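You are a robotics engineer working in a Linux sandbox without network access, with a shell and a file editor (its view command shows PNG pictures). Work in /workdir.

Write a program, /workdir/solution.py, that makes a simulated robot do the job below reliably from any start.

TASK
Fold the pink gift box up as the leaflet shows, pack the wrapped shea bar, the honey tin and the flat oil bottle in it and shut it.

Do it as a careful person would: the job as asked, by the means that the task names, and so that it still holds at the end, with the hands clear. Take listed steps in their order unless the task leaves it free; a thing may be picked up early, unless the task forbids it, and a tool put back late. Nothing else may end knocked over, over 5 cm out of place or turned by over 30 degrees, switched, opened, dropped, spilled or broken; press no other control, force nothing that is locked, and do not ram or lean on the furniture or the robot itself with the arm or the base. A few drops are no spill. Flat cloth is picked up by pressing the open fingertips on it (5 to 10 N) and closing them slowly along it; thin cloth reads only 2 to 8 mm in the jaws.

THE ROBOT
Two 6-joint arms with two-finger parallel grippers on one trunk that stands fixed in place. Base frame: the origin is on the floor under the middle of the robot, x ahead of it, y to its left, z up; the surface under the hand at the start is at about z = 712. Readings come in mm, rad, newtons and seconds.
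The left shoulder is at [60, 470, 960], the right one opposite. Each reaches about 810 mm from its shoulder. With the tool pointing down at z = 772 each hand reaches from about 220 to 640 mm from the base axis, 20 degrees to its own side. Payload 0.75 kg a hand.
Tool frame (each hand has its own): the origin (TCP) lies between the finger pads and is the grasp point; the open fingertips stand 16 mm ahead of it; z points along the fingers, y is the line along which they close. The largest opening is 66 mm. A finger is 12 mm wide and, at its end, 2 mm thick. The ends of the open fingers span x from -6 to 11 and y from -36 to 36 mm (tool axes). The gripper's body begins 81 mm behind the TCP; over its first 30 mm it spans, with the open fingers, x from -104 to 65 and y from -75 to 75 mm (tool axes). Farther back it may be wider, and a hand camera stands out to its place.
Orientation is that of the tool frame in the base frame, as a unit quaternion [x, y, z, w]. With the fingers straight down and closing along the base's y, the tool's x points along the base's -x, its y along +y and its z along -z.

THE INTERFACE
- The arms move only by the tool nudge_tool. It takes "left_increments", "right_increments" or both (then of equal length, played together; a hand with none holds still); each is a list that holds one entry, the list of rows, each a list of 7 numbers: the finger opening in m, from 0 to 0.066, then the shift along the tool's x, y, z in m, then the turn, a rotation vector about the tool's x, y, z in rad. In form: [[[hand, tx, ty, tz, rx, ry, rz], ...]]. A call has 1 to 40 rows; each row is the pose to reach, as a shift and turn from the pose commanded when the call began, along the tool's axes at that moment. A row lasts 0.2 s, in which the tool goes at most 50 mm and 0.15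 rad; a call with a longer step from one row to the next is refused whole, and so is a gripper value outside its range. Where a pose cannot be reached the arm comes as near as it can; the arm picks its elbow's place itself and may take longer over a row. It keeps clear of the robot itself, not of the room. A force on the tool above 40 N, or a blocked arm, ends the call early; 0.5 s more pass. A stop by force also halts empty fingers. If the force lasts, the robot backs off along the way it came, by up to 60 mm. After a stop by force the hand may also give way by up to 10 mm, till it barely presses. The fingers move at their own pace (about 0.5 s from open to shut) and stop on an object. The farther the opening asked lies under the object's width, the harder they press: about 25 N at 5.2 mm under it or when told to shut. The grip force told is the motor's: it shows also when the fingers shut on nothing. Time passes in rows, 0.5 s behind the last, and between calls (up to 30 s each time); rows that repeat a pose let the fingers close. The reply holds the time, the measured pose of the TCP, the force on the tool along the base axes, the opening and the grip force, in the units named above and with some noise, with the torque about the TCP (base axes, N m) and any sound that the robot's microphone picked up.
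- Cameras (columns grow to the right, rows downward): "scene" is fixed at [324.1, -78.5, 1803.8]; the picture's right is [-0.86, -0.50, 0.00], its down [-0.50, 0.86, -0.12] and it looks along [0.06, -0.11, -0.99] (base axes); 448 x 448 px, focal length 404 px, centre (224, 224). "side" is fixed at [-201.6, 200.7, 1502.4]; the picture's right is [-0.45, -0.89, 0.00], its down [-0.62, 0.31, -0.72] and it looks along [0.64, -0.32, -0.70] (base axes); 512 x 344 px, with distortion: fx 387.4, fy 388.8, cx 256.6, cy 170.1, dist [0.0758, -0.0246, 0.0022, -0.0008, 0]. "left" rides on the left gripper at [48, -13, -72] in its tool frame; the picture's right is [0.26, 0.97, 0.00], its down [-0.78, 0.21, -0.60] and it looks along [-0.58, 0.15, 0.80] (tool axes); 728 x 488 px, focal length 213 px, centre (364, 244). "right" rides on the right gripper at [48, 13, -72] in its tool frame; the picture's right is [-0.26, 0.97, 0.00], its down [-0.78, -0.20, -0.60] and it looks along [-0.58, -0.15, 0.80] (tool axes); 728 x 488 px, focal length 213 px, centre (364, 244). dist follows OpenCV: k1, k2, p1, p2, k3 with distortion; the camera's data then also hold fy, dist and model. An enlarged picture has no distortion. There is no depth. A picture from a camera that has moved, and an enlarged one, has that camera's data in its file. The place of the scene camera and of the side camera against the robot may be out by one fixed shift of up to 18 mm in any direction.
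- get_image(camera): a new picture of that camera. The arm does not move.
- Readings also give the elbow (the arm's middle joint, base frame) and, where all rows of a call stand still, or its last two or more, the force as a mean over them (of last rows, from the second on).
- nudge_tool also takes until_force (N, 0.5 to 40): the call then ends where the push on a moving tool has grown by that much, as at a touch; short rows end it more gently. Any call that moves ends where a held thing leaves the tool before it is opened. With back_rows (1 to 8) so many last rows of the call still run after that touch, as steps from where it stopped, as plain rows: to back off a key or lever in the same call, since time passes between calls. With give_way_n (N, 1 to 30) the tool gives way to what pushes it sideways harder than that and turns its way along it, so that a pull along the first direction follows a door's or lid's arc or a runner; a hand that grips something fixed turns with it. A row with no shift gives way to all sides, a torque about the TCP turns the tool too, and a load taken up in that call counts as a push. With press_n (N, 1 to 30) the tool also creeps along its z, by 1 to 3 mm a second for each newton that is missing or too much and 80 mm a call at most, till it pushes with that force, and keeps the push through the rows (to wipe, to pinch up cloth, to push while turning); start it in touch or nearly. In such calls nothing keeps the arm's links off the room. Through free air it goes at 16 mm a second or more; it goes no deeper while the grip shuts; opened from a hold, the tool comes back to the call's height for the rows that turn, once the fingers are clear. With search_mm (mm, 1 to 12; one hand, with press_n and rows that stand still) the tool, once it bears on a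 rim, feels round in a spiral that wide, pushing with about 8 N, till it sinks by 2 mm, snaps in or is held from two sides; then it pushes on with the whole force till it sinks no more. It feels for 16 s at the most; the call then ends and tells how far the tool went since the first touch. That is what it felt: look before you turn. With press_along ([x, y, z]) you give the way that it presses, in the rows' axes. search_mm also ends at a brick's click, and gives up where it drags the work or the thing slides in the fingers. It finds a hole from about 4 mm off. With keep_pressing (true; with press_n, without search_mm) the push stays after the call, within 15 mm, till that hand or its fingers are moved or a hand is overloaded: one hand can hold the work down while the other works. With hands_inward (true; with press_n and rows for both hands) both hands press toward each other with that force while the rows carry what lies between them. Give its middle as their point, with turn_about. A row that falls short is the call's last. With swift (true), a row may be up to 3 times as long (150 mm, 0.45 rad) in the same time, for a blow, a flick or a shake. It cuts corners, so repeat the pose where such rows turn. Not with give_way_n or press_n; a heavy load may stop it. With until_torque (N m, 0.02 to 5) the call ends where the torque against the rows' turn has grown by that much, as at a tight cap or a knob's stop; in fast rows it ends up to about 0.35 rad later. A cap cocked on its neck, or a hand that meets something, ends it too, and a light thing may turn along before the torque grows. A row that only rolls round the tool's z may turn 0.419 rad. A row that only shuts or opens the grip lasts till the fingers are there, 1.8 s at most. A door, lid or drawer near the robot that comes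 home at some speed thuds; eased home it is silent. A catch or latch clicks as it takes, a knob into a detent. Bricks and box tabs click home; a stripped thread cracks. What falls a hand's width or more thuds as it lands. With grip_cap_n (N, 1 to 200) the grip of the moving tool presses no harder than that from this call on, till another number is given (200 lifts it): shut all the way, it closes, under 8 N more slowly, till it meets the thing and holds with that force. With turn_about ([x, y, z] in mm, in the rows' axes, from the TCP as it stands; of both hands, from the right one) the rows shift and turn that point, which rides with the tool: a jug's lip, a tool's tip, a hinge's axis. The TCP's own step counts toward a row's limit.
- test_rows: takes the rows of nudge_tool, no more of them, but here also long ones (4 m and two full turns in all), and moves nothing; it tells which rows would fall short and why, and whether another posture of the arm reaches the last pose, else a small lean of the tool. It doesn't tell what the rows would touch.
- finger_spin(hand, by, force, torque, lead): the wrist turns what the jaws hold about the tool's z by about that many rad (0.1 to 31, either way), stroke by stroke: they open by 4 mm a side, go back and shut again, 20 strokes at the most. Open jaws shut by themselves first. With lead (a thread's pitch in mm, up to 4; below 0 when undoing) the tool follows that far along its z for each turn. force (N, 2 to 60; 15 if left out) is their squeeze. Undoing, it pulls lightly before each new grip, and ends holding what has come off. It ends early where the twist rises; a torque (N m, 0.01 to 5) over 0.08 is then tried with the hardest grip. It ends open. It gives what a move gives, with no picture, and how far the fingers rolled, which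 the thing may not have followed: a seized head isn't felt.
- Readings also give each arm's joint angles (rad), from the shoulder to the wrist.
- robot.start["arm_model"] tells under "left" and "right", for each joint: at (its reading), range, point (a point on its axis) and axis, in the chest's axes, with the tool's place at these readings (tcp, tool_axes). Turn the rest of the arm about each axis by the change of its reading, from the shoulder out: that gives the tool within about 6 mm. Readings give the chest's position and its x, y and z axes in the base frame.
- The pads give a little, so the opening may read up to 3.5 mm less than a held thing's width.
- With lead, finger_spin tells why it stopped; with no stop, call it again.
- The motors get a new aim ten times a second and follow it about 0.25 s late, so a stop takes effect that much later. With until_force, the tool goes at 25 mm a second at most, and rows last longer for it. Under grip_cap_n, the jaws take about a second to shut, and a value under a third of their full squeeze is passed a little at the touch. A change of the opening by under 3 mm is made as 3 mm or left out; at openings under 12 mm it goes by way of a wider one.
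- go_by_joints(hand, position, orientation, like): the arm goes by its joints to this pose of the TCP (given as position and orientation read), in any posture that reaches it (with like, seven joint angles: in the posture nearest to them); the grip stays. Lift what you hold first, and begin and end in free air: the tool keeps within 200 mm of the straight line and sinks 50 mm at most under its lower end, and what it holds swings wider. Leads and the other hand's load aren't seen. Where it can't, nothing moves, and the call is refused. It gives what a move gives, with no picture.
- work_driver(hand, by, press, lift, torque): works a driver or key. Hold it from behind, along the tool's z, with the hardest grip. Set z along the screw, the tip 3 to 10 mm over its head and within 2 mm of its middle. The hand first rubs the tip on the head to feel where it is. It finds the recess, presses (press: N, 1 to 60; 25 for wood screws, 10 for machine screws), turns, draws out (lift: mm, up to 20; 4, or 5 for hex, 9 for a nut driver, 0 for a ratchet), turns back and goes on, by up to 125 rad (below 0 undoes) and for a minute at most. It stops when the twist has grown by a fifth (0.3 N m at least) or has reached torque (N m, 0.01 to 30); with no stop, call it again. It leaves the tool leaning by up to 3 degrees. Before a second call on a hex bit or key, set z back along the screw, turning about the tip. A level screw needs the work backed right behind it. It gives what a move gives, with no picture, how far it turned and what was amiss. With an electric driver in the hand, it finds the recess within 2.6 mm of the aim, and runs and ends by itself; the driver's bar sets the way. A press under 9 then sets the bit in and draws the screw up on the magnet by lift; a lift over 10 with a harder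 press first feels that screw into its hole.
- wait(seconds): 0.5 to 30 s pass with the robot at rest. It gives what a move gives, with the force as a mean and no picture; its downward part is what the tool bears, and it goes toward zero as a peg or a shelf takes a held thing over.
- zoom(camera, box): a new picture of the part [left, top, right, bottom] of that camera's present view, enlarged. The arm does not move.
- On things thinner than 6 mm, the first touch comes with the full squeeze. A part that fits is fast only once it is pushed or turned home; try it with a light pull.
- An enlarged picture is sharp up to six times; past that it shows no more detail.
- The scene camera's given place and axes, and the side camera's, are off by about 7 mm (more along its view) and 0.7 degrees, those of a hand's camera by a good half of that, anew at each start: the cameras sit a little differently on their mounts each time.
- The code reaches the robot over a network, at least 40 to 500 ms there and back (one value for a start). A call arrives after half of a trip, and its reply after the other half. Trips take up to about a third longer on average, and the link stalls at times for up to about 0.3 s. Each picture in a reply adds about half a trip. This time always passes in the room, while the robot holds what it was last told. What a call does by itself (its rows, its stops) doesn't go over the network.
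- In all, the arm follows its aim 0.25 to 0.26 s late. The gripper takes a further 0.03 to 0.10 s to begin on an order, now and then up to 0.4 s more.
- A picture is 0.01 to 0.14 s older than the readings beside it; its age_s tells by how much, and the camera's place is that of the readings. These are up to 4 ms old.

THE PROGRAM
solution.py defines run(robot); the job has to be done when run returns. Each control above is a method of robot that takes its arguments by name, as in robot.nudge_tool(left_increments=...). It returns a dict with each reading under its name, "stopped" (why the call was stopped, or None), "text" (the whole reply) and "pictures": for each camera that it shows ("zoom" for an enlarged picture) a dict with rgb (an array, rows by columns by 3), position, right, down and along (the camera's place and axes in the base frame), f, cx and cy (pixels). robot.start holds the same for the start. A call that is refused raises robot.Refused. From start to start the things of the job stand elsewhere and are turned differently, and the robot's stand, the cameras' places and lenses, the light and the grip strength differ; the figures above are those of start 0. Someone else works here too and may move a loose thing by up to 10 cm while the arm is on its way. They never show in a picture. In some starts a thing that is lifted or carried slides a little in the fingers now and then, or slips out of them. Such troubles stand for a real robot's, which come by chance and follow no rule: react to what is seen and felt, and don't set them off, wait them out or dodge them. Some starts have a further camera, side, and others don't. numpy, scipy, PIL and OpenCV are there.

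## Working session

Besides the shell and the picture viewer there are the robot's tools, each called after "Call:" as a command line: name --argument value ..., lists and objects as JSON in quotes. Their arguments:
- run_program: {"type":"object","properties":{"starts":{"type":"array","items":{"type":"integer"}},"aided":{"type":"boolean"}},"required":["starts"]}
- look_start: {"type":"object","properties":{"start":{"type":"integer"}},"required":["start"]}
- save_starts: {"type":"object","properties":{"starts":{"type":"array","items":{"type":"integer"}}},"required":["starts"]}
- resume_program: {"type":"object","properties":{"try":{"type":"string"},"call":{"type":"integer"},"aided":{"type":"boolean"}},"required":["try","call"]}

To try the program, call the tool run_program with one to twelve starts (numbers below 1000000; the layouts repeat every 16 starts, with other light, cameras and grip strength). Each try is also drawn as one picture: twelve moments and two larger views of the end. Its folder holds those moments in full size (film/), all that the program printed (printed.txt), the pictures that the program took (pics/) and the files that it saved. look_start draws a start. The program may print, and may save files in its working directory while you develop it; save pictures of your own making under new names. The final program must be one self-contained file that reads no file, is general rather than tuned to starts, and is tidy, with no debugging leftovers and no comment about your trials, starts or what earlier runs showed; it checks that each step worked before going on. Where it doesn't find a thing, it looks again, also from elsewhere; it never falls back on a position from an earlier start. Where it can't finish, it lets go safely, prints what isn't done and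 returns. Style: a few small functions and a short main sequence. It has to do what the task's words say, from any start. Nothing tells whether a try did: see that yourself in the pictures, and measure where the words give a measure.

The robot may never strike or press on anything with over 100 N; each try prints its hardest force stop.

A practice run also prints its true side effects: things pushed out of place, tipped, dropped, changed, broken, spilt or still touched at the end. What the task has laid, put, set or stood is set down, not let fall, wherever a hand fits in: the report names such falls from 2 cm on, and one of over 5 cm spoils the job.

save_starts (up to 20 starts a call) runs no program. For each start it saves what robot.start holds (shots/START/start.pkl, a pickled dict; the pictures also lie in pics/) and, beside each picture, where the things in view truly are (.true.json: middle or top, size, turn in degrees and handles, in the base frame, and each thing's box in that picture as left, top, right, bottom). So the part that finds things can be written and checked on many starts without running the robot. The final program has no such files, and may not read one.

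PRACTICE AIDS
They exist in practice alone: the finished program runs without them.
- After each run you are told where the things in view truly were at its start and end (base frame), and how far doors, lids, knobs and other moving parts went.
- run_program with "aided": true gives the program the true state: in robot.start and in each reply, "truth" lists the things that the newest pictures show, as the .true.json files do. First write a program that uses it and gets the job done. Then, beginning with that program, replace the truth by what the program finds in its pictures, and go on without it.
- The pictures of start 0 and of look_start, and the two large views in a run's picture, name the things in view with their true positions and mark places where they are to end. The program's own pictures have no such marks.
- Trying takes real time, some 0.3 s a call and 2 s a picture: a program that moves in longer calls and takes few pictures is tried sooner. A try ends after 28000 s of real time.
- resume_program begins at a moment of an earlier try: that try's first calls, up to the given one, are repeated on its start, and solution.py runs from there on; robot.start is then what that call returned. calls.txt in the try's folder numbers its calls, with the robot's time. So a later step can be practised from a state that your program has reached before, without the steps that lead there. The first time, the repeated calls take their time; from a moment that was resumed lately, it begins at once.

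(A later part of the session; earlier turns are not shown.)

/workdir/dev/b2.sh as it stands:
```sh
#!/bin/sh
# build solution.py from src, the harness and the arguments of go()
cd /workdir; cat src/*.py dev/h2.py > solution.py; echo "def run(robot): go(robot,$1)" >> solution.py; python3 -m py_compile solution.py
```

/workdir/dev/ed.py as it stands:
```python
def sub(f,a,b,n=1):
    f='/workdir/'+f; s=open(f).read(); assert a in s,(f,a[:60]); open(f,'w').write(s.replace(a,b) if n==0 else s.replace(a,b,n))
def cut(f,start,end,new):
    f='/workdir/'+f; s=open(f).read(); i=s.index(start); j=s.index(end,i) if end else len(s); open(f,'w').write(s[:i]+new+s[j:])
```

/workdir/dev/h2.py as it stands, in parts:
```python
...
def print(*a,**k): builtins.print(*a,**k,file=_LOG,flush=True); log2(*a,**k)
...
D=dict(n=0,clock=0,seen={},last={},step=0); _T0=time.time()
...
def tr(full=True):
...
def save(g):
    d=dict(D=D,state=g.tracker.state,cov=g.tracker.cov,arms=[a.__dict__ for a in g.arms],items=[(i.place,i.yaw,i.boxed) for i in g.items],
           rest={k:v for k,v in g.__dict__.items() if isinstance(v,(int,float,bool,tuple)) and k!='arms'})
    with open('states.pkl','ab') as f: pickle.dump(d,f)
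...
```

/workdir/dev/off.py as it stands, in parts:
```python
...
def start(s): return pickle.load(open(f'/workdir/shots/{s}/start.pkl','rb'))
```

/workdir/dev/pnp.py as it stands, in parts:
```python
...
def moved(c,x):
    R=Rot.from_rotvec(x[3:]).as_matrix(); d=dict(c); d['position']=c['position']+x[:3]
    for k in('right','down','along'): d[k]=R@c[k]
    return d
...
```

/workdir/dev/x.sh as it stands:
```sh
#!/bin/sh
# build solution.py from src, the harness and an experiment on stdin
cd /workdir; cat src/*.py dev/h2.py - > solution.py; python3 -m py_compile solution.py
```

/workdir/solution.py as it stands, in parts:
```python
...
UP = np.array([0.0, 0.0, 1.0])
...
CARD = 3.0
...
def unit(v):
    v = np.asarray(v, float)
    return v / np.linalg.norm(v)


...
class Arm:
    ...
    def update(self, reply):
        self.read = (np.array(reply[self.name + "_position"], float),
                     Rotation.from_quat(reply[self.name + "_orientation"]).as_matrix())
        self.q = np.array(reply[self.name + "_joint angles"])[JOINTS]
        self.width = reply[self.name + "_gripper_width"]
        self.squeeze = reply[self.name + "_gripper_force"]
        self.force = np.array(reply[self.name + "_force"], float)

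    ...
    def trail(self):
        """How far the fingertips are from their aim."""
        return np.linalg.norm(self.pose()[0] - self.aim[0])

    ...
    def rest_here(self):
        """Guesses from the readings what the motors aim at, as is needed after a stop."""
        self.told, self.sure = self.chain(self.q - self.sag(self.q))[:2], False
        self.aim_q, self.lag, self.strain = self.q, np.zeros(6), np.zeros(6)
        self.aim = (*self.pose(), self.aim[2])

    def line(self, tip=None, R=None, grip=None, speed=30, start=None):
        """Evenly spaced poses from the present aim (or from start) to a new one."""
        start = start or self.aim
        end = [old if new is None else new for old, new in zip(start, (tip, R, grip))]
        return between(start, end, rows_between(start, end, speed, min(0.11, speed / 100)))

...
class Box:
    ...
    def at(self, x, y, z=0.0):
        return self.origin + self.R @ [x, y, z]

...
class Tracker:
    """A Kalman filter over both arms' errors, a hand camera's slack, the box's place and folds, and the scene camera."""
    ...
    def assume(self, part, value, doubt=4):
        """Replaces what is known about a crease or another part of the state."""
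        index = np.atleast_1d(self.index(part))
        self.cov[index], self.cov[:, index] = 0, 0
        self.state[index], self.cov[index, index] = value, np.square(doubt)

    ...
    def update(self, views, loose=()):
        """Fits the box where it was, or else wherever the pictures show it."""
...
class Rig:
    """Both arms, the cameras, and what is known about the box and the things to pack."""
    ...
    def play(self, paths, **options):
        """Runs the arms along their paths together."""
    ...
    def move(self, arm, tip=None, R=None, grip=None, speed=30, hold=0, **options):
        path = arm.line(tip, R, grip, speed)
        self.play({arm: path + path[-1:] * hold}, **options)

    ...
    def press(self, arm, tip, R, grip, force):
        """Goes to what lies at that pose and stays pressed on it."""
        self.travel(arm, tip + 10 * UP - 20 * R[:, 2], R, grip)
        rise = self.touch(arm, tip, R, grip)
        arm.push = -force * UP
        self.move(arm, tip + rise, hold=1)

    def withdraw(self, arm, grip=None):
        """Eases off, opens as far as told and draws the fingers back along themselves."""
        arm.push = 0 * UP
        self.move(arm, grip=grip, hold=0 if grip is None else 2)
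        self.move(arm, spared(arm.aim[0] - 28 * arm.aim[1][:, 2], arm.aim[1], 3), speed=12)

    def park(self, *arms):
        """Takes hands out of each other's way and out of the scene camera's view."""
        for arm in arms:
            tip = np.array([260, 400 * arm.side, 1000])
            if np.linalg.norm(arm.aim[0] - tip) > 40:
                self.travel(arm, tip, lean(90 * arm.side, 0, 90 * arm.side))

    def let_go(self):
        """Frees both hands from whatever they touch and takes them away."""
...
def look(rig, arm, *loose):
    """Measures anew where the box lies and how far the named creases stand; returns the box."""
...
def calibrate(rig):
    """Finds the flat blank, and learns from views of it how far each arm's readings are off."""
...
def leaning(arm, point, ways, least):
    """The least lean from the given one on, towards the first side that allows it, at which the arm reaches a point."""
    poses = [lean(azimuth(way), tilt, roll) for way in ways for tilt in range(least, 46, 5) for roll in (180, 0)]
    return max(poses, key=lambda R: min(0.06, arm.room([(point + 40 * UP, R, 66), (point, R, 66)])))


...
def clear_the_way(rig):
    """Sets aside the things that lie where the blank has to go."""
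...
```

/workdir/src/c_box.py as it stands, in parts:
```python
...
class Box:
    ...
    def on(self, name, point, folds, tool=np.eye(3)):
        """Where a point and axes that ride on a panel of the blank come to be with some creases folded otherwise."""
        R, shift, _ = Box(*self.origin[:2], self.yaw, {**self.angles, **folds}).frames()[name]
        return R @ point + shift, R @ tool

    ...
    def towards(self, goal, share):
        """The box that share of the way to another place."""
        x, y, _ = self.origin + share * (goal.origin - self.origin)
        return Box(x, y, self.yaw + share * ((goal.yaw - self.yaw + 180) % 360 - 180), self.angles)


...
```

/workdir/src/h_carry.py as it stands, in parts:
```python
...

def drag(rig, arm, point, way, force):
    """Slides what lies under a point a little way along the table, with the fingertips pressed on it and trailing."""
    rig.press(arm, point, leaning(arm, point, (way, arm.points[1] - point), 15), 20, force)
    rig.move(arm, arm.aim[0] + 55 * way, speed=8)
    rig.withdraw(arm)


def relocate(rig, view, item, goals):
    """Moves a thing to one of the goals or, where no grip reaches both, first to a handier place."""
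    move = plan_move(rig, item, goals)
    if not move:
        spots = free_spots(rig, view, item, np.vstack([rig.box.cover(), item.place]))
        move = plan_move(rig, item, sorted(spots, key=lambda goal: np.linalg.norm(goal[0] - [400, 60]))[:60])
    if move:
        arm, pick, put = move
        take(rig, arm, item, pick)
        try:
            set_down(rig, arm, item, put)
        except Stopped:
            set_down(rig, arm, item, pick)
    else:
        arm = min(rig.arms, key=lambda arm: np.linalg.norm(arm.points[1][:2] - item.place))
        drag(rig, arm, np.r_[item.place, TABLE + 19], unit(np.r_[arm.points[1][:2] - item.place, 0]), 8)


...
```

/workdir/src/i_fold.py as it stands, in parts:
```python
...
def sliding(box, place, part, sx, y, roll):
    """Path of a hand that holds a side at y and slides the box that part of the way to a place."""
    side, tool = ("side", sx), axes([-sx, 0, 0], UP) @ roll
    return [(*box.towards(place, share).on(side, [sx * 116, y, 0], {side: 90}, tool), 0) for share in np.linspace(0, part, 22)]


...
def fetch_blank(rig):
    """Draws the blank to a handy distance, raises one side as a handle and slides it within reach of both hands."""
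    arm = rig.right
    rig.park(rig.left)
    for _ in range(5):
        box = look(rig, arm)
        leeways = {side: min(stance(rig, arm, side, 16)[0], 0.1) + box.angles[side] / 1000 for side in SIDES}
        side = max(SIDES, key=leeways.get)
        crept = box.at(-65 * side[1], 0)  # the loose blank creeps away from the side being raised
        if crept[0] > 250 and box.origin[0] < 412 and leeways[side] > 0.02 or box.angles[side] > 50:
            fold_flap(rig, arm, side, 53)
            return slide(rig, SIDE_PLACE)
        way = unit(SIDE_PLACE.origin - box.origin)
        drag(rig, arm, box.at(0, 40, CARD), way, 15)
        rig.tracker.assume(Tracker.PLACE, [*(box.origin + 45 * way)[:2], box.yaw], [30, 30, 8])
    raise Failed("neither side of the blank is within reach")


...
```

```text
truly, parts that move: pink gift box back wall turns from 90 (shut) to 0 (open) degrees: -0 at the start, -1.7 to 90.6 on the way, 87.2 at the end; pink gift box right back ear turns from 90 (shut) to 0 (open) degrees: 0 at the start, -20.8 to 134.4 on the way, 89.4 at the end; pink gift box right side turns from 90 (shut) to 0 (open) degrees: 0 at the start, 0 to 143.7 on the way, 89.2 at the end; pink gift box lid turns from 90 (shut) to 0 (open) degrees: -0 at the start, -0.3 to 90.5 on the way, 90.5 at the end; pink gift box front wall turns from 90 (shut) to 0 (open) degrees: -0 at the start, -0.6 to 90.5 on the way, 89.4 at the end; pink gift box right lid wing turns from 90 (shut) to 0 (open) degrees: 0 at the start, 0 to 159.2 on the way, 87.6 at the end; pink gift box left back ear turns from 90 (shut) to 0 (open) degrees: 0 at the start, -18.1 to 135.2 on the way, 89.4 at the end; pink gift box left side turns from 90 (shut) to 0 (open) degrees: 0 at the start, 0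 to 142.7 on the way, 89.2 at the end
Trouble packing the gifts: the honey tin is no longer where it was
The box is folded, packed and shut.

start 39: the program ran to its end; ended at 2354 s after 975 calls; force stops 0; side effects: none; picture: runs/085_start39/film.png
truly, at the start (base frame, mm): pink gift box middle [376.0, -154.0, 713.0], turned 150.0 degrees; wrapped shea bar middle [459.0, 73.0, 722.0], turned -83.0 degrees; pink gift box inside top [376.0, -156.0, 715.0], turned 150.0 degrees; honey tin middle [310.0, 98.0, 722.0], turned -124.0 degrees; flat oil bottle middle [548.0, 136.0, 721.0], turned 79.0 degrees; pink gift box front wall middle [425.0, -72.0, 713.0], turned to -0.0 degrees (shut 90.0, open 0.0); pink gift box back wall middle [328.0, -237.0, 713.0], turned to -0.0 degrees (shut 90.0, open 0.0); pink gift box left side middle [472.0, -210.0, 713.0], turned to 0.0 degrees (shut 90.0, open 0.0); pink gift box right side middle [281.0, -99.0, 713.0], turned to 0.0 degrees (shut 90.0, open 0.0); pink gift box wall top middle [438.0, -48.0, 713.0], turned to -0.0 degrees (shut 90.0, open 0.0); pink gift box left front ear middle [521.0, -126.0, 713.0], turned to -0.0 degrees (shut 90.0, open 0.0); pink gift box left back ear middle [424.0, -292.0, 713.0], turned to 0.0 degrees (shut 90.0, open 0.0); pink gift box inner wall middle [452.0, -25.0, 713.0], turned to 0.0 degrees (shut 90.0, open 0.0); pink gift box right front ear middle [330.0, -15.0, 713.0], turned to -0.0 degrees (shut 90.0, open 0.0); pink gift box right back ear middle [233.0, -181.0, 713.0], turned to 0.0 degrees (shut 90.0, open 0.0); blue dish middle [346.0, 220.0, 719.0], turned 0.0 degrees
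truly, at the end (base frame, mm): pink gift box middle [380.0, -21.0, 713.0], turned 178.0 degrees; wrapped shea bar middle [338.0, -48.0, 725.0], turned -90.0 degrees; pink gift box inside top [380.0, -22.0, 715.0], turned 178.0 degrees; honey tin middle [378.0, 4.0, 725.0], turned -173.0 degrees; flat oil bottle middle [420.0, -46.0, 724.0], turned -2.0 degrees; beeswax candle middle [246.0, 335.0, 732.0], turned 0.0 degrees; red candle cup middle [246.0, 415.0, 727.0], turned 0.0 degrees; white bowl middle [406.0, 350.0, 744.0], turned 0.0 degrees; copper spoon middle [246.0, 558.0, 720.0], turned 90.0 degrees; warmer base middle [396.0, 540.0, 722.0], turned -90.0 degrees; blue dish middle [346.0, 220.0, 719.0], turned 0.0 degrees; leaflet middle [422.0, -653.0, 845.0], turned -169.0 degrees; pink gift box right back ear middle [318.0, -87.0, 738.0], turned to 89.4 degrees (shut 90.0, open 0.0); pink gift box back wall middle [378.0, -93.0, 738.0], turned to 87.3 degrees (shut 90.0, open 0.0); pink gift box wall top middle [382.0, 48.0, 762.0], turned to 86.7 degrees (shut 90.0, open 0.0); pink gift box right front ear middle [324.0, 49.0, 738.0], turned to 89.6 degrees (shut 90.0, open 0.0)
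truly, parts that move: pink gift box front wall turns from 90 (shut) to 0 (open) degrees: -0 at the start, -0.4 to 90.6 on the way, 89.4 at the end; pink gift box back wall turns from 90 (shut) to 0 (open) degrees: -0 at the start, -1.1 to 90.5 on the way, 87.3 at the end; pink gift box left side turns from 90 (shut) to 0 (open) degrees: 0 at the start, 0 to 141.9 on the way, 89.3 at the end; pink gift box right side turns from 90 (shut) to 0 (open) degrees: 0 at the start, 0 to 145.1 on the way, 89.3 at the end; pink gift box wall top turns from 90 (shut) to 0 (open) degrees: -0 at the start, -0.3 to 89.9 on the way, 86.7 at the end; pink gift box left front ear turns from 90 (shut) to 0 (open) degrees: -0 at the start, -16 to 164 on the way, 89.6 at the end; pink gift box left back ear turns from 90 (shut) to 0 (open) degrees: 0 at the start, -16 to 135.1 on the way, 89.4 at the end; pink gift box inner wall turns from 90 (shut) to 0 (open) degrees: 0 at the start, 0 to 136 on the way, 92.5 at the end
Trouble turning the ears in: stopped in row 16 (left hand): the held thing left the tool; the commanded pose is now the measured one
Trouble packing the gifts: the honey tin is not in the fingers
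The box is folded, packed and shut.

start 40: the program ran to its end; ended at 2226 s after 867 calls; force stops 0; side effects: none; picture: runs/085_start40/film.png
truly, at the start (base frame, mm): pink gift box middle [322.0, -179.0, 713.0], turned -87.0 degrees; wrapped shea bar middle [472.0, 17.0, 722.0], turned 130.0 degrees; pink gift box inside top [324.0, -179.0, 715.0], turned -87.0 degrees; honey tin middle [606.0, 204.0, 722.0], turned 92.0 degrees; flat oil bottle middle [327.0, 31.0, 721.0], turned 132.0 degrees; pink gift box back wall middle [418.0, -175.0, 713.0], turned to -0.0 degrees (shut 90.0, open 0.0); pink gift box right back ear middle [422.0, -285.0, 713.0], turned to 0.0 degrees (shut 90.0, open 0.0); pink gift box left back ear middle [412.0, -64.0, 713.0], turned to 0.0 degrees (shut 90.0, open 0.0); pink gift box right side middle [327.0, -290.0, 713.0], turned to 0.0 degrees (shut 90.0, open 0.0); pink gift box left side middle [317.0, -69.0, 713.0], turned to 0.0 degrees (shut 90.0, open 0.0); pink gift box lid middle [508.0, -170.0, 713.0], turned to 0.0 degrees (shut 90.0, open 0.0); pink gift box front wall middle [226.0, -184.0, 713.0], turned to -0.0 degrees (shut 90.0, open 0.0); pink gift box right lid wing middle [516.0, -270.0, 713.0], turned to 0.0 degrees (shut 90.0, open 0.0); pink gift box left lid wing middle [506.0, -70.0, 713.0], turned to 0.0 degrees (shut 90.0, open 0.0); blue dish middle [346.0, 270.0, 719.0], turned 0.0 degrees; pink gift box wall top middle [199.0, -185.0, 713.0], turned to -0.0 degrees (shut 90.0, open 0.0)
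truly, at the end (base frame, mm): pink gift box middle [373.0, -17.0, 713.0], turned 178.0 degrees; wrapped shea bar middle [334.0, -43.0, 725.0], turned 89.0 degrees; pink gift box inside top [373.0, -19.0, 715.0], turned 178.0 degrees; honey tin middle [369.0, 14.0, 725.0], turned 32.0 degrees; flat oil bottle middle [416.0, -44.0, 724.0], turned 178.0 degrees; beeswax candle middle [246.0, 385.0, 732.0], turned 0.0 degrees; red candle cup middle [246.0, 465.0, 727.0], turned 0.0 degrees; white bowl middle [406.0, 400.0, 744.0], turned 0.0 degrees; blue dish middle [346.0, 270.0, 719.0], turned 0.0 degrees; leaflet middle [504.0, -541.0, 845.0], turned -164.0 degrees; copper spoon middle [246.0, 608.0, 720.0], turned 90.0 degrees; warmer base middle [396.0, 590.0, 722.0], turned -90.0 degrees; pink gift box right back ear middle [311.0, -84.0, 738.0], turned to 89.4 degrees (shut 90.0, open 0.0); pink gift box back wall middle [371.0, -90.0, 738.0], turned to 87.2 degrees (shut 90.0, open 0.0); pink gift box wall top middle [375.0, 52.0, 762.0], turned to 85.6 degrees (shut 90.0, open 0.0); pink gift box right front ear middle [317.0, 53.0, 738.0], turned to 89.6 degrees (shut 90.0, open 0.0)
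truly, parts that move: pink gift box back wall turns from 90 (shut) to 0 (open) degrees: -0 at the start, -0.7 to 90.5 on the way, 87.2 at the end; pink gift box right back ear turns from 90 (shut) to 0 (open) degrees: 0 at the start, -24 to 134.4 on the way, 89.4 at the end; pink gift box left back ear turns from 90 (shut) to 0 (open) degrees: 0 at the start, -17.3 to 135.4 on the way, 89.4 at the end; pink gift box right side turns from 90 (shut) to 0 (open) degrees: 0 at the start, 0 to 144.8 on the way, 89.1 at the end; pink gift box left side turns from 90 (shut) to 0 (open) degrees: 0 at the start, 0 to 142.4 on the way, 89.1 at the end; pink gift box lid turns from 90 (shut) to 0 (open) degrees: 0 at the start, -0.9 to 90.4 on the way, 90.3 at the end; pink gift box front wall turns from 90 (shut) to 0 (open) degrees: -0 at the start, -0.6 to 90.6 on the way, 89.4 at the end; pink gift box right lid wing turns from 90 (shut) to 0 (open) degrees: 0 at the start, 0 to 158.7 on the way, 88.1 at the end
The box is folded, packed and shut.

start 45: the program ran to its end; ended at 2098 s after 877 calls; force stops 0; side effects: none; picture: runs/085_start45/film.png
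truly, at the start (base frame, mm): pink gift box middle [337.0, -132.0, 713.0], turned -147.0 degrees; wrapped shea bar middle [593.0, 91.0, 722.0], turned -87.0 degrees; pink gift box inside top [338.0, -134.0, 715.0], turned -147.0 degrees; honey tin middle [468.0, 29.0, 722.0], turned 45.0 degrees; flat oil bottle middle [499.0, 124.0, 721.0], turned 51.0 degrees; pink gift box left front ear middle [377.0, 9.0, 713.0], turned to -0.0 degrees (shut 90.0, open 0.0); blue dish middle [396.0, 270.0, 719.0], turned 0.0 degrees; pink gift box left side middle [430.0, -72.0, 713.0], turned to 0.0 degrees (shut 90.0, open 0.0); pink gift box inner wall middle [256.0, -6.0, 713.0], turned to 0.0 degrees (shut 90.0, open 0.0); pink gift box back wall middle [389.0, -213.0, 713.0], turned to -0.0 degrees (shut 90.0, open 0.0); pink gift box wall top middle [270.0, -29.0, 713.0], turned to -0.0 degrees (shut 90.0, open 0.0); pink gift box front wall middle [285.0, -52.0, 713.0], turned to -0.0 degrees (shut 90.0, open 0.0); pink gift box right back ear middle [295.0, -272.0, 713.0], turned to 0.0 degrees (shut 90.0, open 0.0); pink gift box lid middle [438.0, -289.0, 713.0], turned to -0.0 degrees (shut 90.0, open 0.0); pink gift box left back ear middle [481.0, -153.0, 713.0], turned to 0.0 degrees (shut 90.0, open 0.0); pink gift box right side middle [244.0, -192.0, 713.0], turned to 0.0 degrees (shut 90.0, open 0.0)
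truly, at the end (base frame, mm): pink gift box middle [377.0, -5.0, 713.0], turned 180.0 degrees; wrapped shea bar middle [340.0, -38.0, 725.0], turned -91.0 degrees; pink gift box inside top [377.0, -7.0, 715.0], turned 180.0 degrees; honey tin middle [374.0, 23.0, 725.0], turned 32.0 degrees; flat oil bottle middle [417.0, -29.0, 724.0], turned 178.0 degrees; beeswax candle middle [296.0, 385.0, 732.0], turned 0.0 degrees; red candle cup middle [296.0, 465.0, 727.0], turned 0.0 degrees; white bowl middle [456.0, 400.0, 744.0], turned 0.0 degrees; blue dish middle [396.0, 270.0, 719.0], turned 0.0 degrees; copper spoon middle [296.0, 608.0, 720.0], turned 90.0 degrees; leaflet middle [523.0, -592.0, 845.0], turned -163.0 degrees; warmer base middle [446.0, 590.0, 722.0], turned -90.0 degrees; pink gift box right back ear middle [317.0, -73.0, 738.0], turned to 89.4 degrees (shut 90.0, open 0.0); pink gift box back wall middle [377.0, -78.0, 738.0], turned to 87.2 degrees (shut 90.0, open 0.0); pink gift box wall top middle [378.0, 63.0, 762.0], turned to 87.3 degrees (shut 90.0, open 0.0)
truly, parts that move: pink gift box left front ear turns from 90 (shut) to 0 (open) degrees: -0 at the start, -16.6 to 134.7 on the way, 89.6 at the end; pink gift box left side turns from 90 (shut) to 0 (open) degrees: 0 at the start, 0 to 142.2 on the way, 89.2 at the end; pink gift box inner wall turns from 90 (shut) to 0 (open) degrees: 0 at the start, 0 to 126.5 on the way, 91.8 at the end; pink gift box back wall turns from 90 (shut) to 0 (open) degrees: -0 at the start, -1.1 to 90.5 on the way, 87.2 at the end; pink gift box wall top turns from 90 (shut) to 0 (open) degrees: -0 at the start, -0.3 to 90.2 on the way, 87.3 at the end; pink gift box front wall turns from 90 (shut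) to 0 (open) degrees: -0 at the start, -0.3 to 90.5 on the way, 89.4 at the end; pink gift box right back ear turns from 90 (shut) to 0 (open) degrees: 0 at the start, -23.7 to 134.8 on the way, 89.4 at the end; pink gift box lid turns from 90 (shut) to 0 (open) degrees: -0 at the start, -0.4 to 90.6 on the way, 90.6 at the end
Trouble packing the gifts: the honey tin is no longer where it was
The box is folded, packed and shut.

start 46: the program ran to its end; ended at 2274 s after 856 calls; force stops 0; side effects: none; picture: runs/085_start46/film.png
truly, at the start (base frame, mm): pink gift box middle [375.0, -56.0, 713.0], turned 153.0 degrees; wrapped shea bar middle [595.0, 45.0, 722.0], turned 18.0 degrees; pink gift box inside top [374.0, -57.0, 715.0], turned 153.0 degrees; honey tin middle [291.0, 159.0, 722.0], turned -103.0 degrees; flat oil bottle middle [553.0, 188.0, 721.0], turned 66.0 degrees; blue dish middle [346.0, 270.0, 719.0], turned 0.0 degrees; pink gift box right front ear middle [321.0, 81.0, 713.0], turned to -0.0 degrees (shut 90.0, open 0.0); pink gift box inner wall middle [444.0, 78.0, 713.0], turned to 0.0 degrees (shut 90.0, open 0.0); pink gift box wall top middle [431.0, 54.0, 713.0], turned to -0.0 degrees (shut 90.0, open 0.0); pink gift box front wall middle [419.0, 29.0, 713.0], turned to -0.0 degrees (shut 90.0, open 0.0); white bowl middle [406.0, 400.0, 744.0], turned 0.0 degrees; beeswax candle middle [246.0, 385.0, 732.0], turned 0.0 degrees; pink gift box back wall middle [331.0, -141.0, 713.0], turned to -0.0 degrees (shut 90.0, open 0.0); pink gift box right side middle [277.0, -5.0, 713.0], turned to 0.0 degrees (shut 90.0, open 0.0); pink gift box right back ear middle [233.0, -90.0, 713.0], turned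 to 0.0 degrees (shut 90.0, open 0.0); pink gift box left back ear middle [430.0, -191.0, 713.0], turned to 0.0 degrees (shut 90.0, open 0.0)
truly, at the end (base frame, mm): pink gift box middle [379.0, -16.0, 713.0], turned -180.0 degrees; wrapped shea bar middle [339.0, -44.0, 725.0], turned -93.0 degrees; pink gift box inside top [379.0, -17.0, 715.0], turned -180.0 degrees; honey tin middle [374.0, 9.0, 725.0], turned -44.0 degrees; flat oil bottle middle [419.0, -40.0, 724.0], turned 0.0 degrees; beeswax candle middle [246.0, 385.0, 732.0], turned 0.0 degrees; red candle cup middle [246.0, 465.0, 727.0], turned 0.0 degrees; white bowl middle [406.0, 400.0, 744.0], turned 0.0 degrees; blue dish middle [346.0, 270.0, 719.0], turned 0.0 degrees; warmer base middle [396.0, 590.0, 722.0], turned -90.0 degrees; leaflet middle [520.0, -620.0, 845.0], turned -167.0 degrees; pink gift box right back ear middle [320.0, -84.0, 738.0], turned to 89.4 degrees (shut 90.0, open 0.0); pink gift box back wall middle [380.0, -88.0, 738.0], turned to 87.1 degrees (shut 90.0, open 0.0); pink gift box wall top middle [379.0, 53.0, 762.0], turned to 85.0 degrees (shut 90.0, open 0.0); pink gift box right front ear middle [321.0, 53.0, 738.0], turned to 89.6 degrees (shut 90.0, open 0.0)
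truly, parts that move: pink gift box right front ear turns from 90 (shut) to 0 (open) degrees: -0 at the start, -22.3 to 134.7 on the way, 89.6 at the end; pink gift box inner wall turns from 90 (shut) to 0 (open) degrees: 0 at the start, 0 to 130.3 on the way, 94.1 at the end; pink gift box wall top turns from 90 (shut) to 0 (open) degrees: -0 at the start, -0.3 to 88.3 on the way, 85 at the end; pink gift box front wall turns from 90 (shut) to 0 (open) degrees: -0 at the start, -0.4 to 90.5 on the way, 89.4 at the end; pink gift box back wall turns from 90 (shut) to 0 (open) degrees: -0 at the start, -1.5 to 90.6 on the way, 87.1 at the end; pink gift box right side turns from 90 (shut) to 0 (open) degrees: 0 at the start, 0 to 144.3 on the way, 89.1 at the end; pink gift box right back ear turns from 90 (shut) to 0 (open) degrees: 0 at the start, -22.3 to 134.5 on the way, 89.4 at the end; pink gift box left back ear turns from 90 (shut) to 0 (open) degrees: 0 at the start, -12.1 to 135.2 on the way, 89.4 at the end
The box is folded, packed and shut.
```

```bash
cd /workdir && cp solution.py /tmp/solution_085.py && cp solution.py dev/solution_085.py && dev/x.sh <<'E'
def run(robot):
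    pickle.dump(robot.start,open('start.pkl','wb')); g=Rig(robot); D['seen'].update({x['name']:x for x in robot.start.get('truth') or []})
    calibrate(g); clear_the_way(g); g.park(g.left); arm=g.right; save(g); print('ready',D['n'])
    for i,(F,mu) in enumerate(((8,0),(8,0),(8,.45),(8,.45),(15,.45),(15,.45),(8,.7),(8,.7),(8,None),(8,None))):
        box=look(g,arm); way=unit([117,73,0])*(1 if i%2==0 else -1)
        if i%2 and box.origin[0]<300: continue
        point=box.at(0,40,CARD); print('DRAG',F,mu,way)
        try:
            g.press(arm,point,leaning(arm,point,(unit([117,73,0]),),15),20,F)
            if mu is None:
                R=arm.aim[1]; g.move(arm,arm.aim[0]+55*way,speed=5,press_n=F,press_along=(-UP@R).tolist()); print('  ',arm.force,tr()); arm.rest_here()
            else:
                arm.push=F*(mu*way-UP); path=arm.line(arm.aim[0]+55*way,speed=6)
                for k in range(0,len(path),2): g.play({arm:path[k:k+2]}); print('  ',arm.force,'%.0f'%arm.trail(),tr())
            g.withdraw(arm)
        except Failed as e: print('FAIL',str(e)[:60]); g.let_go()
        g.tracker.assume(Tracker.PLACE,[*(box.origin+35*way)[:2],box.yaw],[30,30,8])
E
```

```text
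(no output)
```

Call:
run_program --starts '[64]' --aided true

```text
start 64: the program ran to its end; ended at 400 s after 190 calls; force stops 0; side effects: none; picture: runs/086_start64/film.png
truly, at the start (base frame, mm): pink gift box middle [268.0, -178.0, 713.0], turned -177.0 degrees; wrapped shea bar middle [585.0, -80.0, 722.0], turned 46.0 degrees; pink gift box inside top [268.0, -179.0, 715.0], turned -177.0 degrees; honey tin middle [344.0, 89.0, 722.0], turned 95.0 degrees; flat oil bottle middle [454.0, 18.0, 721.0], turned 121.0 degrees; blue dish middle [346.0, 220.0, 719.0], turned 0.0 degrees; pink gift box left front ear middle [374.0, -75.0, 713.0], turned to -0.0 degrees (shut 90.0, open 0.0); pink gift box left side middle [379.0, -172.0, 713.0], turned to 0.0 degrees (shut 90.0, open 0.0); pink gift box inner wall middle [261.0, -28.0, 713.0], turned to 0.0 degrees (shut 90.0, open 0.0); pink gift box left back ear middle [383.0, -268.0, 713.0], turned to 0.0 degrees (shut 90.0, open 0.0); pink gift box wall top middle [262.0, -55.0, 713.0], turned to -0.0 degrees (shut 90.0, open 0.0); pink gift box back wall middle [273.0, -273.0, 713.0], turned to -0.0 degrees (shut 90.0, open 0.0); white bowl middle [406.0, 350.0, 744.0], turned 0.0 degrees; pink gift box front wall middle [264.0, -82.0, 713.0], turned to -0.0 degrees (shut 90.0, open 0.0); pink gift box left lid wing middle [377.0, -362.0, 713.0], turned to 0.0 degrees (shut 90.0, open 0.0); beeswax candle middle [246.0, 335.0, 732.0], turned 0.0 degrees
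truly, at the end (base frame, mm): pink gift box middle [300.0, -137.0, 713.0], turned 179.0 degrees; wrapped shea bar middle [590.0, -79.0, 722.0], turned 46.0 degrees; pink gift box inside top [300.0, -139.0, 715.0], turned 179.0 degrees; honey tin middle [499.0, 182.0, 722.0], turned 176.0 degrees; flat oil bottle middle [619.0, -153.0, 721.0], turned 149.0 degrees; pink gift box back wall middle [299.0, -233.0, 714.0], turned to 0.0 degrees (shut 90.0, open 0.0); pink gift box right side middle [189.0, -135.0, 714.0], turned to 0.4 degrees (shut 90.0, open 0.0); pink gift box right back ear middle [188.0, -231.0, 714.0], turned to 0.3 degrees (shut 90.0, open 0.0); pink gift box left side middle [411.0, -139.0, 714.0], turned to 0.4 degrees (shut 90.0, open 0.0); pink gift box left back ear middle [409.0, -234.0, 714.0], turned to 0.9 degrees (shut 90.0, open 0.0); pink gift box front wall middle [301.0, -41.0, 714.0], turned to 0.2 degrees (shut 90.0, open 0.0); pink gift box lid middle [297.0, -323.0, 714.0], turned to -0.0 degrees (shut 90.0, open 0.0); pink gift box wall top middle [302.0, -14.0, 714.0], turned to 0.1 degrees (shut 90.0, open 0.0); pink gift box right front ear middle [191.0, -38.0, 714.0], turned to 0.4 degrees (shut 90.0, open 0.0); pink gift box right lid wing middle [197.0, -325.0, 714.0], turned to 0.1 degrees (shut 90.0, open 0.0); pink gift box left front ear middle [412.0, -41.0, 714.0], turned to 0.3 degrees (shut 90.0, open 0.0)
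truly, parts that move: pink gift box left front ear turns from 90 (shut) to 0 (open) degrees: -0 at the start, -0 to 0.4 on the way, 0.3 at the end; pink gift box left side turns from 90 (shut) to 0 (open) degrees: 0 at the start, 0 to 0.4 on the way, 0.4 at the end; pink gift box inner wall turns from 90 (shut) to 0 (open) degrees: 0 at the start, 0 to 0 on the way, 0 at the end; pink gift box left back ear turns from 90 (shut) to 0 (open) degrees: 0 at the start, 0 to 0.9 on the way, 0.9 at the end; pink gift box wall top turns from 90 (shut) to 0 (open) degrees: -0 at the start, -0 to 0.1 on the way, 0.1 at the end; pink gift box back wall turns from 90 (shut) to 0 (open) degrees: -0 at the start, -0 to 0.2 on the way, 0 at the end; pink gift box front wall turns from 90 (shut) to 0 (open) degrees: -0 at the start, -0 to 0.5 on the way, 0.2 at the end; pink gift box left lid wing turns from 90 (shut) to 0 (open) degrees: 0 at the start, 0 to 0.1 on the way, 0.1 at the end
```

```bash
cd /workdir && sed -n '/ready/,$p' runs/086_start64/log.txt | grep -v "look right" | cut -c1-70 | sed 's/ [LR][A-Z]*=.*//' | awk '/DRAG/{printf "\n%s",$0; next} /drag|press/{next} {printf " |%s",$0}' | sed 's/  */ /g; s/ 71[34] y[-0-9]* t0//g'
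```

```text
 |ready 66
DRAG 8 0 [0.8 0.5 0. ] | [-6.9 -5.8 14.5] 8 (272 -174) | [-7.3 -5.1 14.3] 7 (281 -167) | [-6.8 -5.8 15.4] 7 (289 -160) | [-7.2 -5.6 14.2] 7 (299 -155) | [-6.8 -5. 14.2] 7 (308 -148)
DRAG 8 0 [-0.8 -0.5 -0. ] | [3.2 2.6 1.6] 4 (307 -149) | [3.9 2.1 1.3] 3 (298 -154) | [3.6 2.2 1.8] 3 (293 -158) | [3.3 2.7 0. ] 3 (286 -163) | [2.8 2.2 1. ] 2 (278 -167)
DRAG 8 0.45 [0.8 0.5 0. ] | [-6.4 -4.2 12.4] 1 (287 -160) | [-6.1 -4.8 11.7] 1 (296 -154) | [-6.6 -4.8 11.7] 1 (305 -148) | [-7.2 -4.5 11.6] 1 (314 -143) | [-5.4 -4.5 10.8] 1 (323 -137)
DRAG 8 0.45 [-0.8 -0.5 -0. ] | [4. 3.7 2.1] 3 (314 -141) | [3.3 3.1 4.2] 3 (306 -146) | [3.6 2.9 2.5] 2 (299 -151) | [4. 2.8 2.1] 3 (291 -156) | [3.9 3. 3.3] 2 (283 -161)
DRAG 15 0.45 [0.8 0.5 0. ] | [-9. -7.1 22.3] 4 (296 -150) | [-8.3 -5.4 18.7] 4 (305 -144) | [-7.6 -5.9 17.4] 4 (314 -138) | [-10.4 -6.8 19.3] 4 (323 -132) | [-8.6 -6.3 18.8] 4 (333 -126)
DRAG 15 0.45 [-0.8 -0.5 -0. ] | [5.3 3.4 7.8] 5 (323 -131) | [5.5 4.1 8.1] 5 (314 -136) | [4.7 3.5 9.1] 5 (305 -141) | [5.9 4. 7.4] 5 (295 -147) | [5.7 3.7 8. ] 5 (286 -153)
DRAG 8 0.7 [0.8 0.5 0. ] | [-4.8 -3.4 8.3] 6 (301 -141) | [-5.6 -4.3 9.1] 6 (310 -136) | [-5.2 -3.5 9.5] 5 (318 -131) | [-4.6 -4.6 8.9] 5 (327 -125) | [-4.6 -3.7 7.8] 6 (337 -119)
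DRAG 8 0.7 [-0.8 -0.5 -0. ] | [4.5 2.9 4.7] 6 (324 -126) | [4.2 3.9 3.3] 6 (317 -131) | [4.8 3.7 4.5] 7 (308 -136) | [3.7 2.8 4. ] 6 (300 -141) | [3.9 2. 2.7] 6 (292 -146)
DRAG 8 None [0.8 0.5 0. ] | [-5.6 -4.4 9.6] (332 -118)
DRAG 8 None [-0.8 -0.5 -0. ] | [ 5.8 3.6 10.3] (302 -135)
```

```bash
cd /workdir && python3 - <<'E'
import sys,re; sys.path.insert(0,'dev')
from ed import *
f='src/h_carry.py'
cut(f,'def drag(','def relocate','''def drag(rig, arm, point, way):
    """Slides what lies under a point a little way along the table, with the fingertips pressed on it and trailing."""
    rig.press(arm, point, leaning(arm, point, (way, arm.points[1] - point), 15), 20, 10)
    arm.push = arm.push + 6 * way  # what friction takes
    rig.move(arm, arm.aim[0] + 50 * way, speed=6)
    rig.withdraw(arm)


''')
sub(f,'- item.place, 0]), 8)','- item.place, 0]))')
f='src/i_fold.py'
sub(f,'box.at(0, 40, CARD), way, 15)','box.at(0, 40, CARD), way)')
sub(f,'''    return [(*box.towards(place, share).on(side, [sx * 116, y, 0], {side: 90}, tool), 0) for share in np.linspace(0, part, 22)]''',
'''    boxes = [box.towards(place, share) for share in np.linspace(0, part, 22)]
    return [(*moved.on(side, [sx * 116, y, 0], {side: 90}, tool), 0) for moved in boxes]''')
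E
dev/b2.sh "until=9,tries=4"
```

```text
(no output)
```

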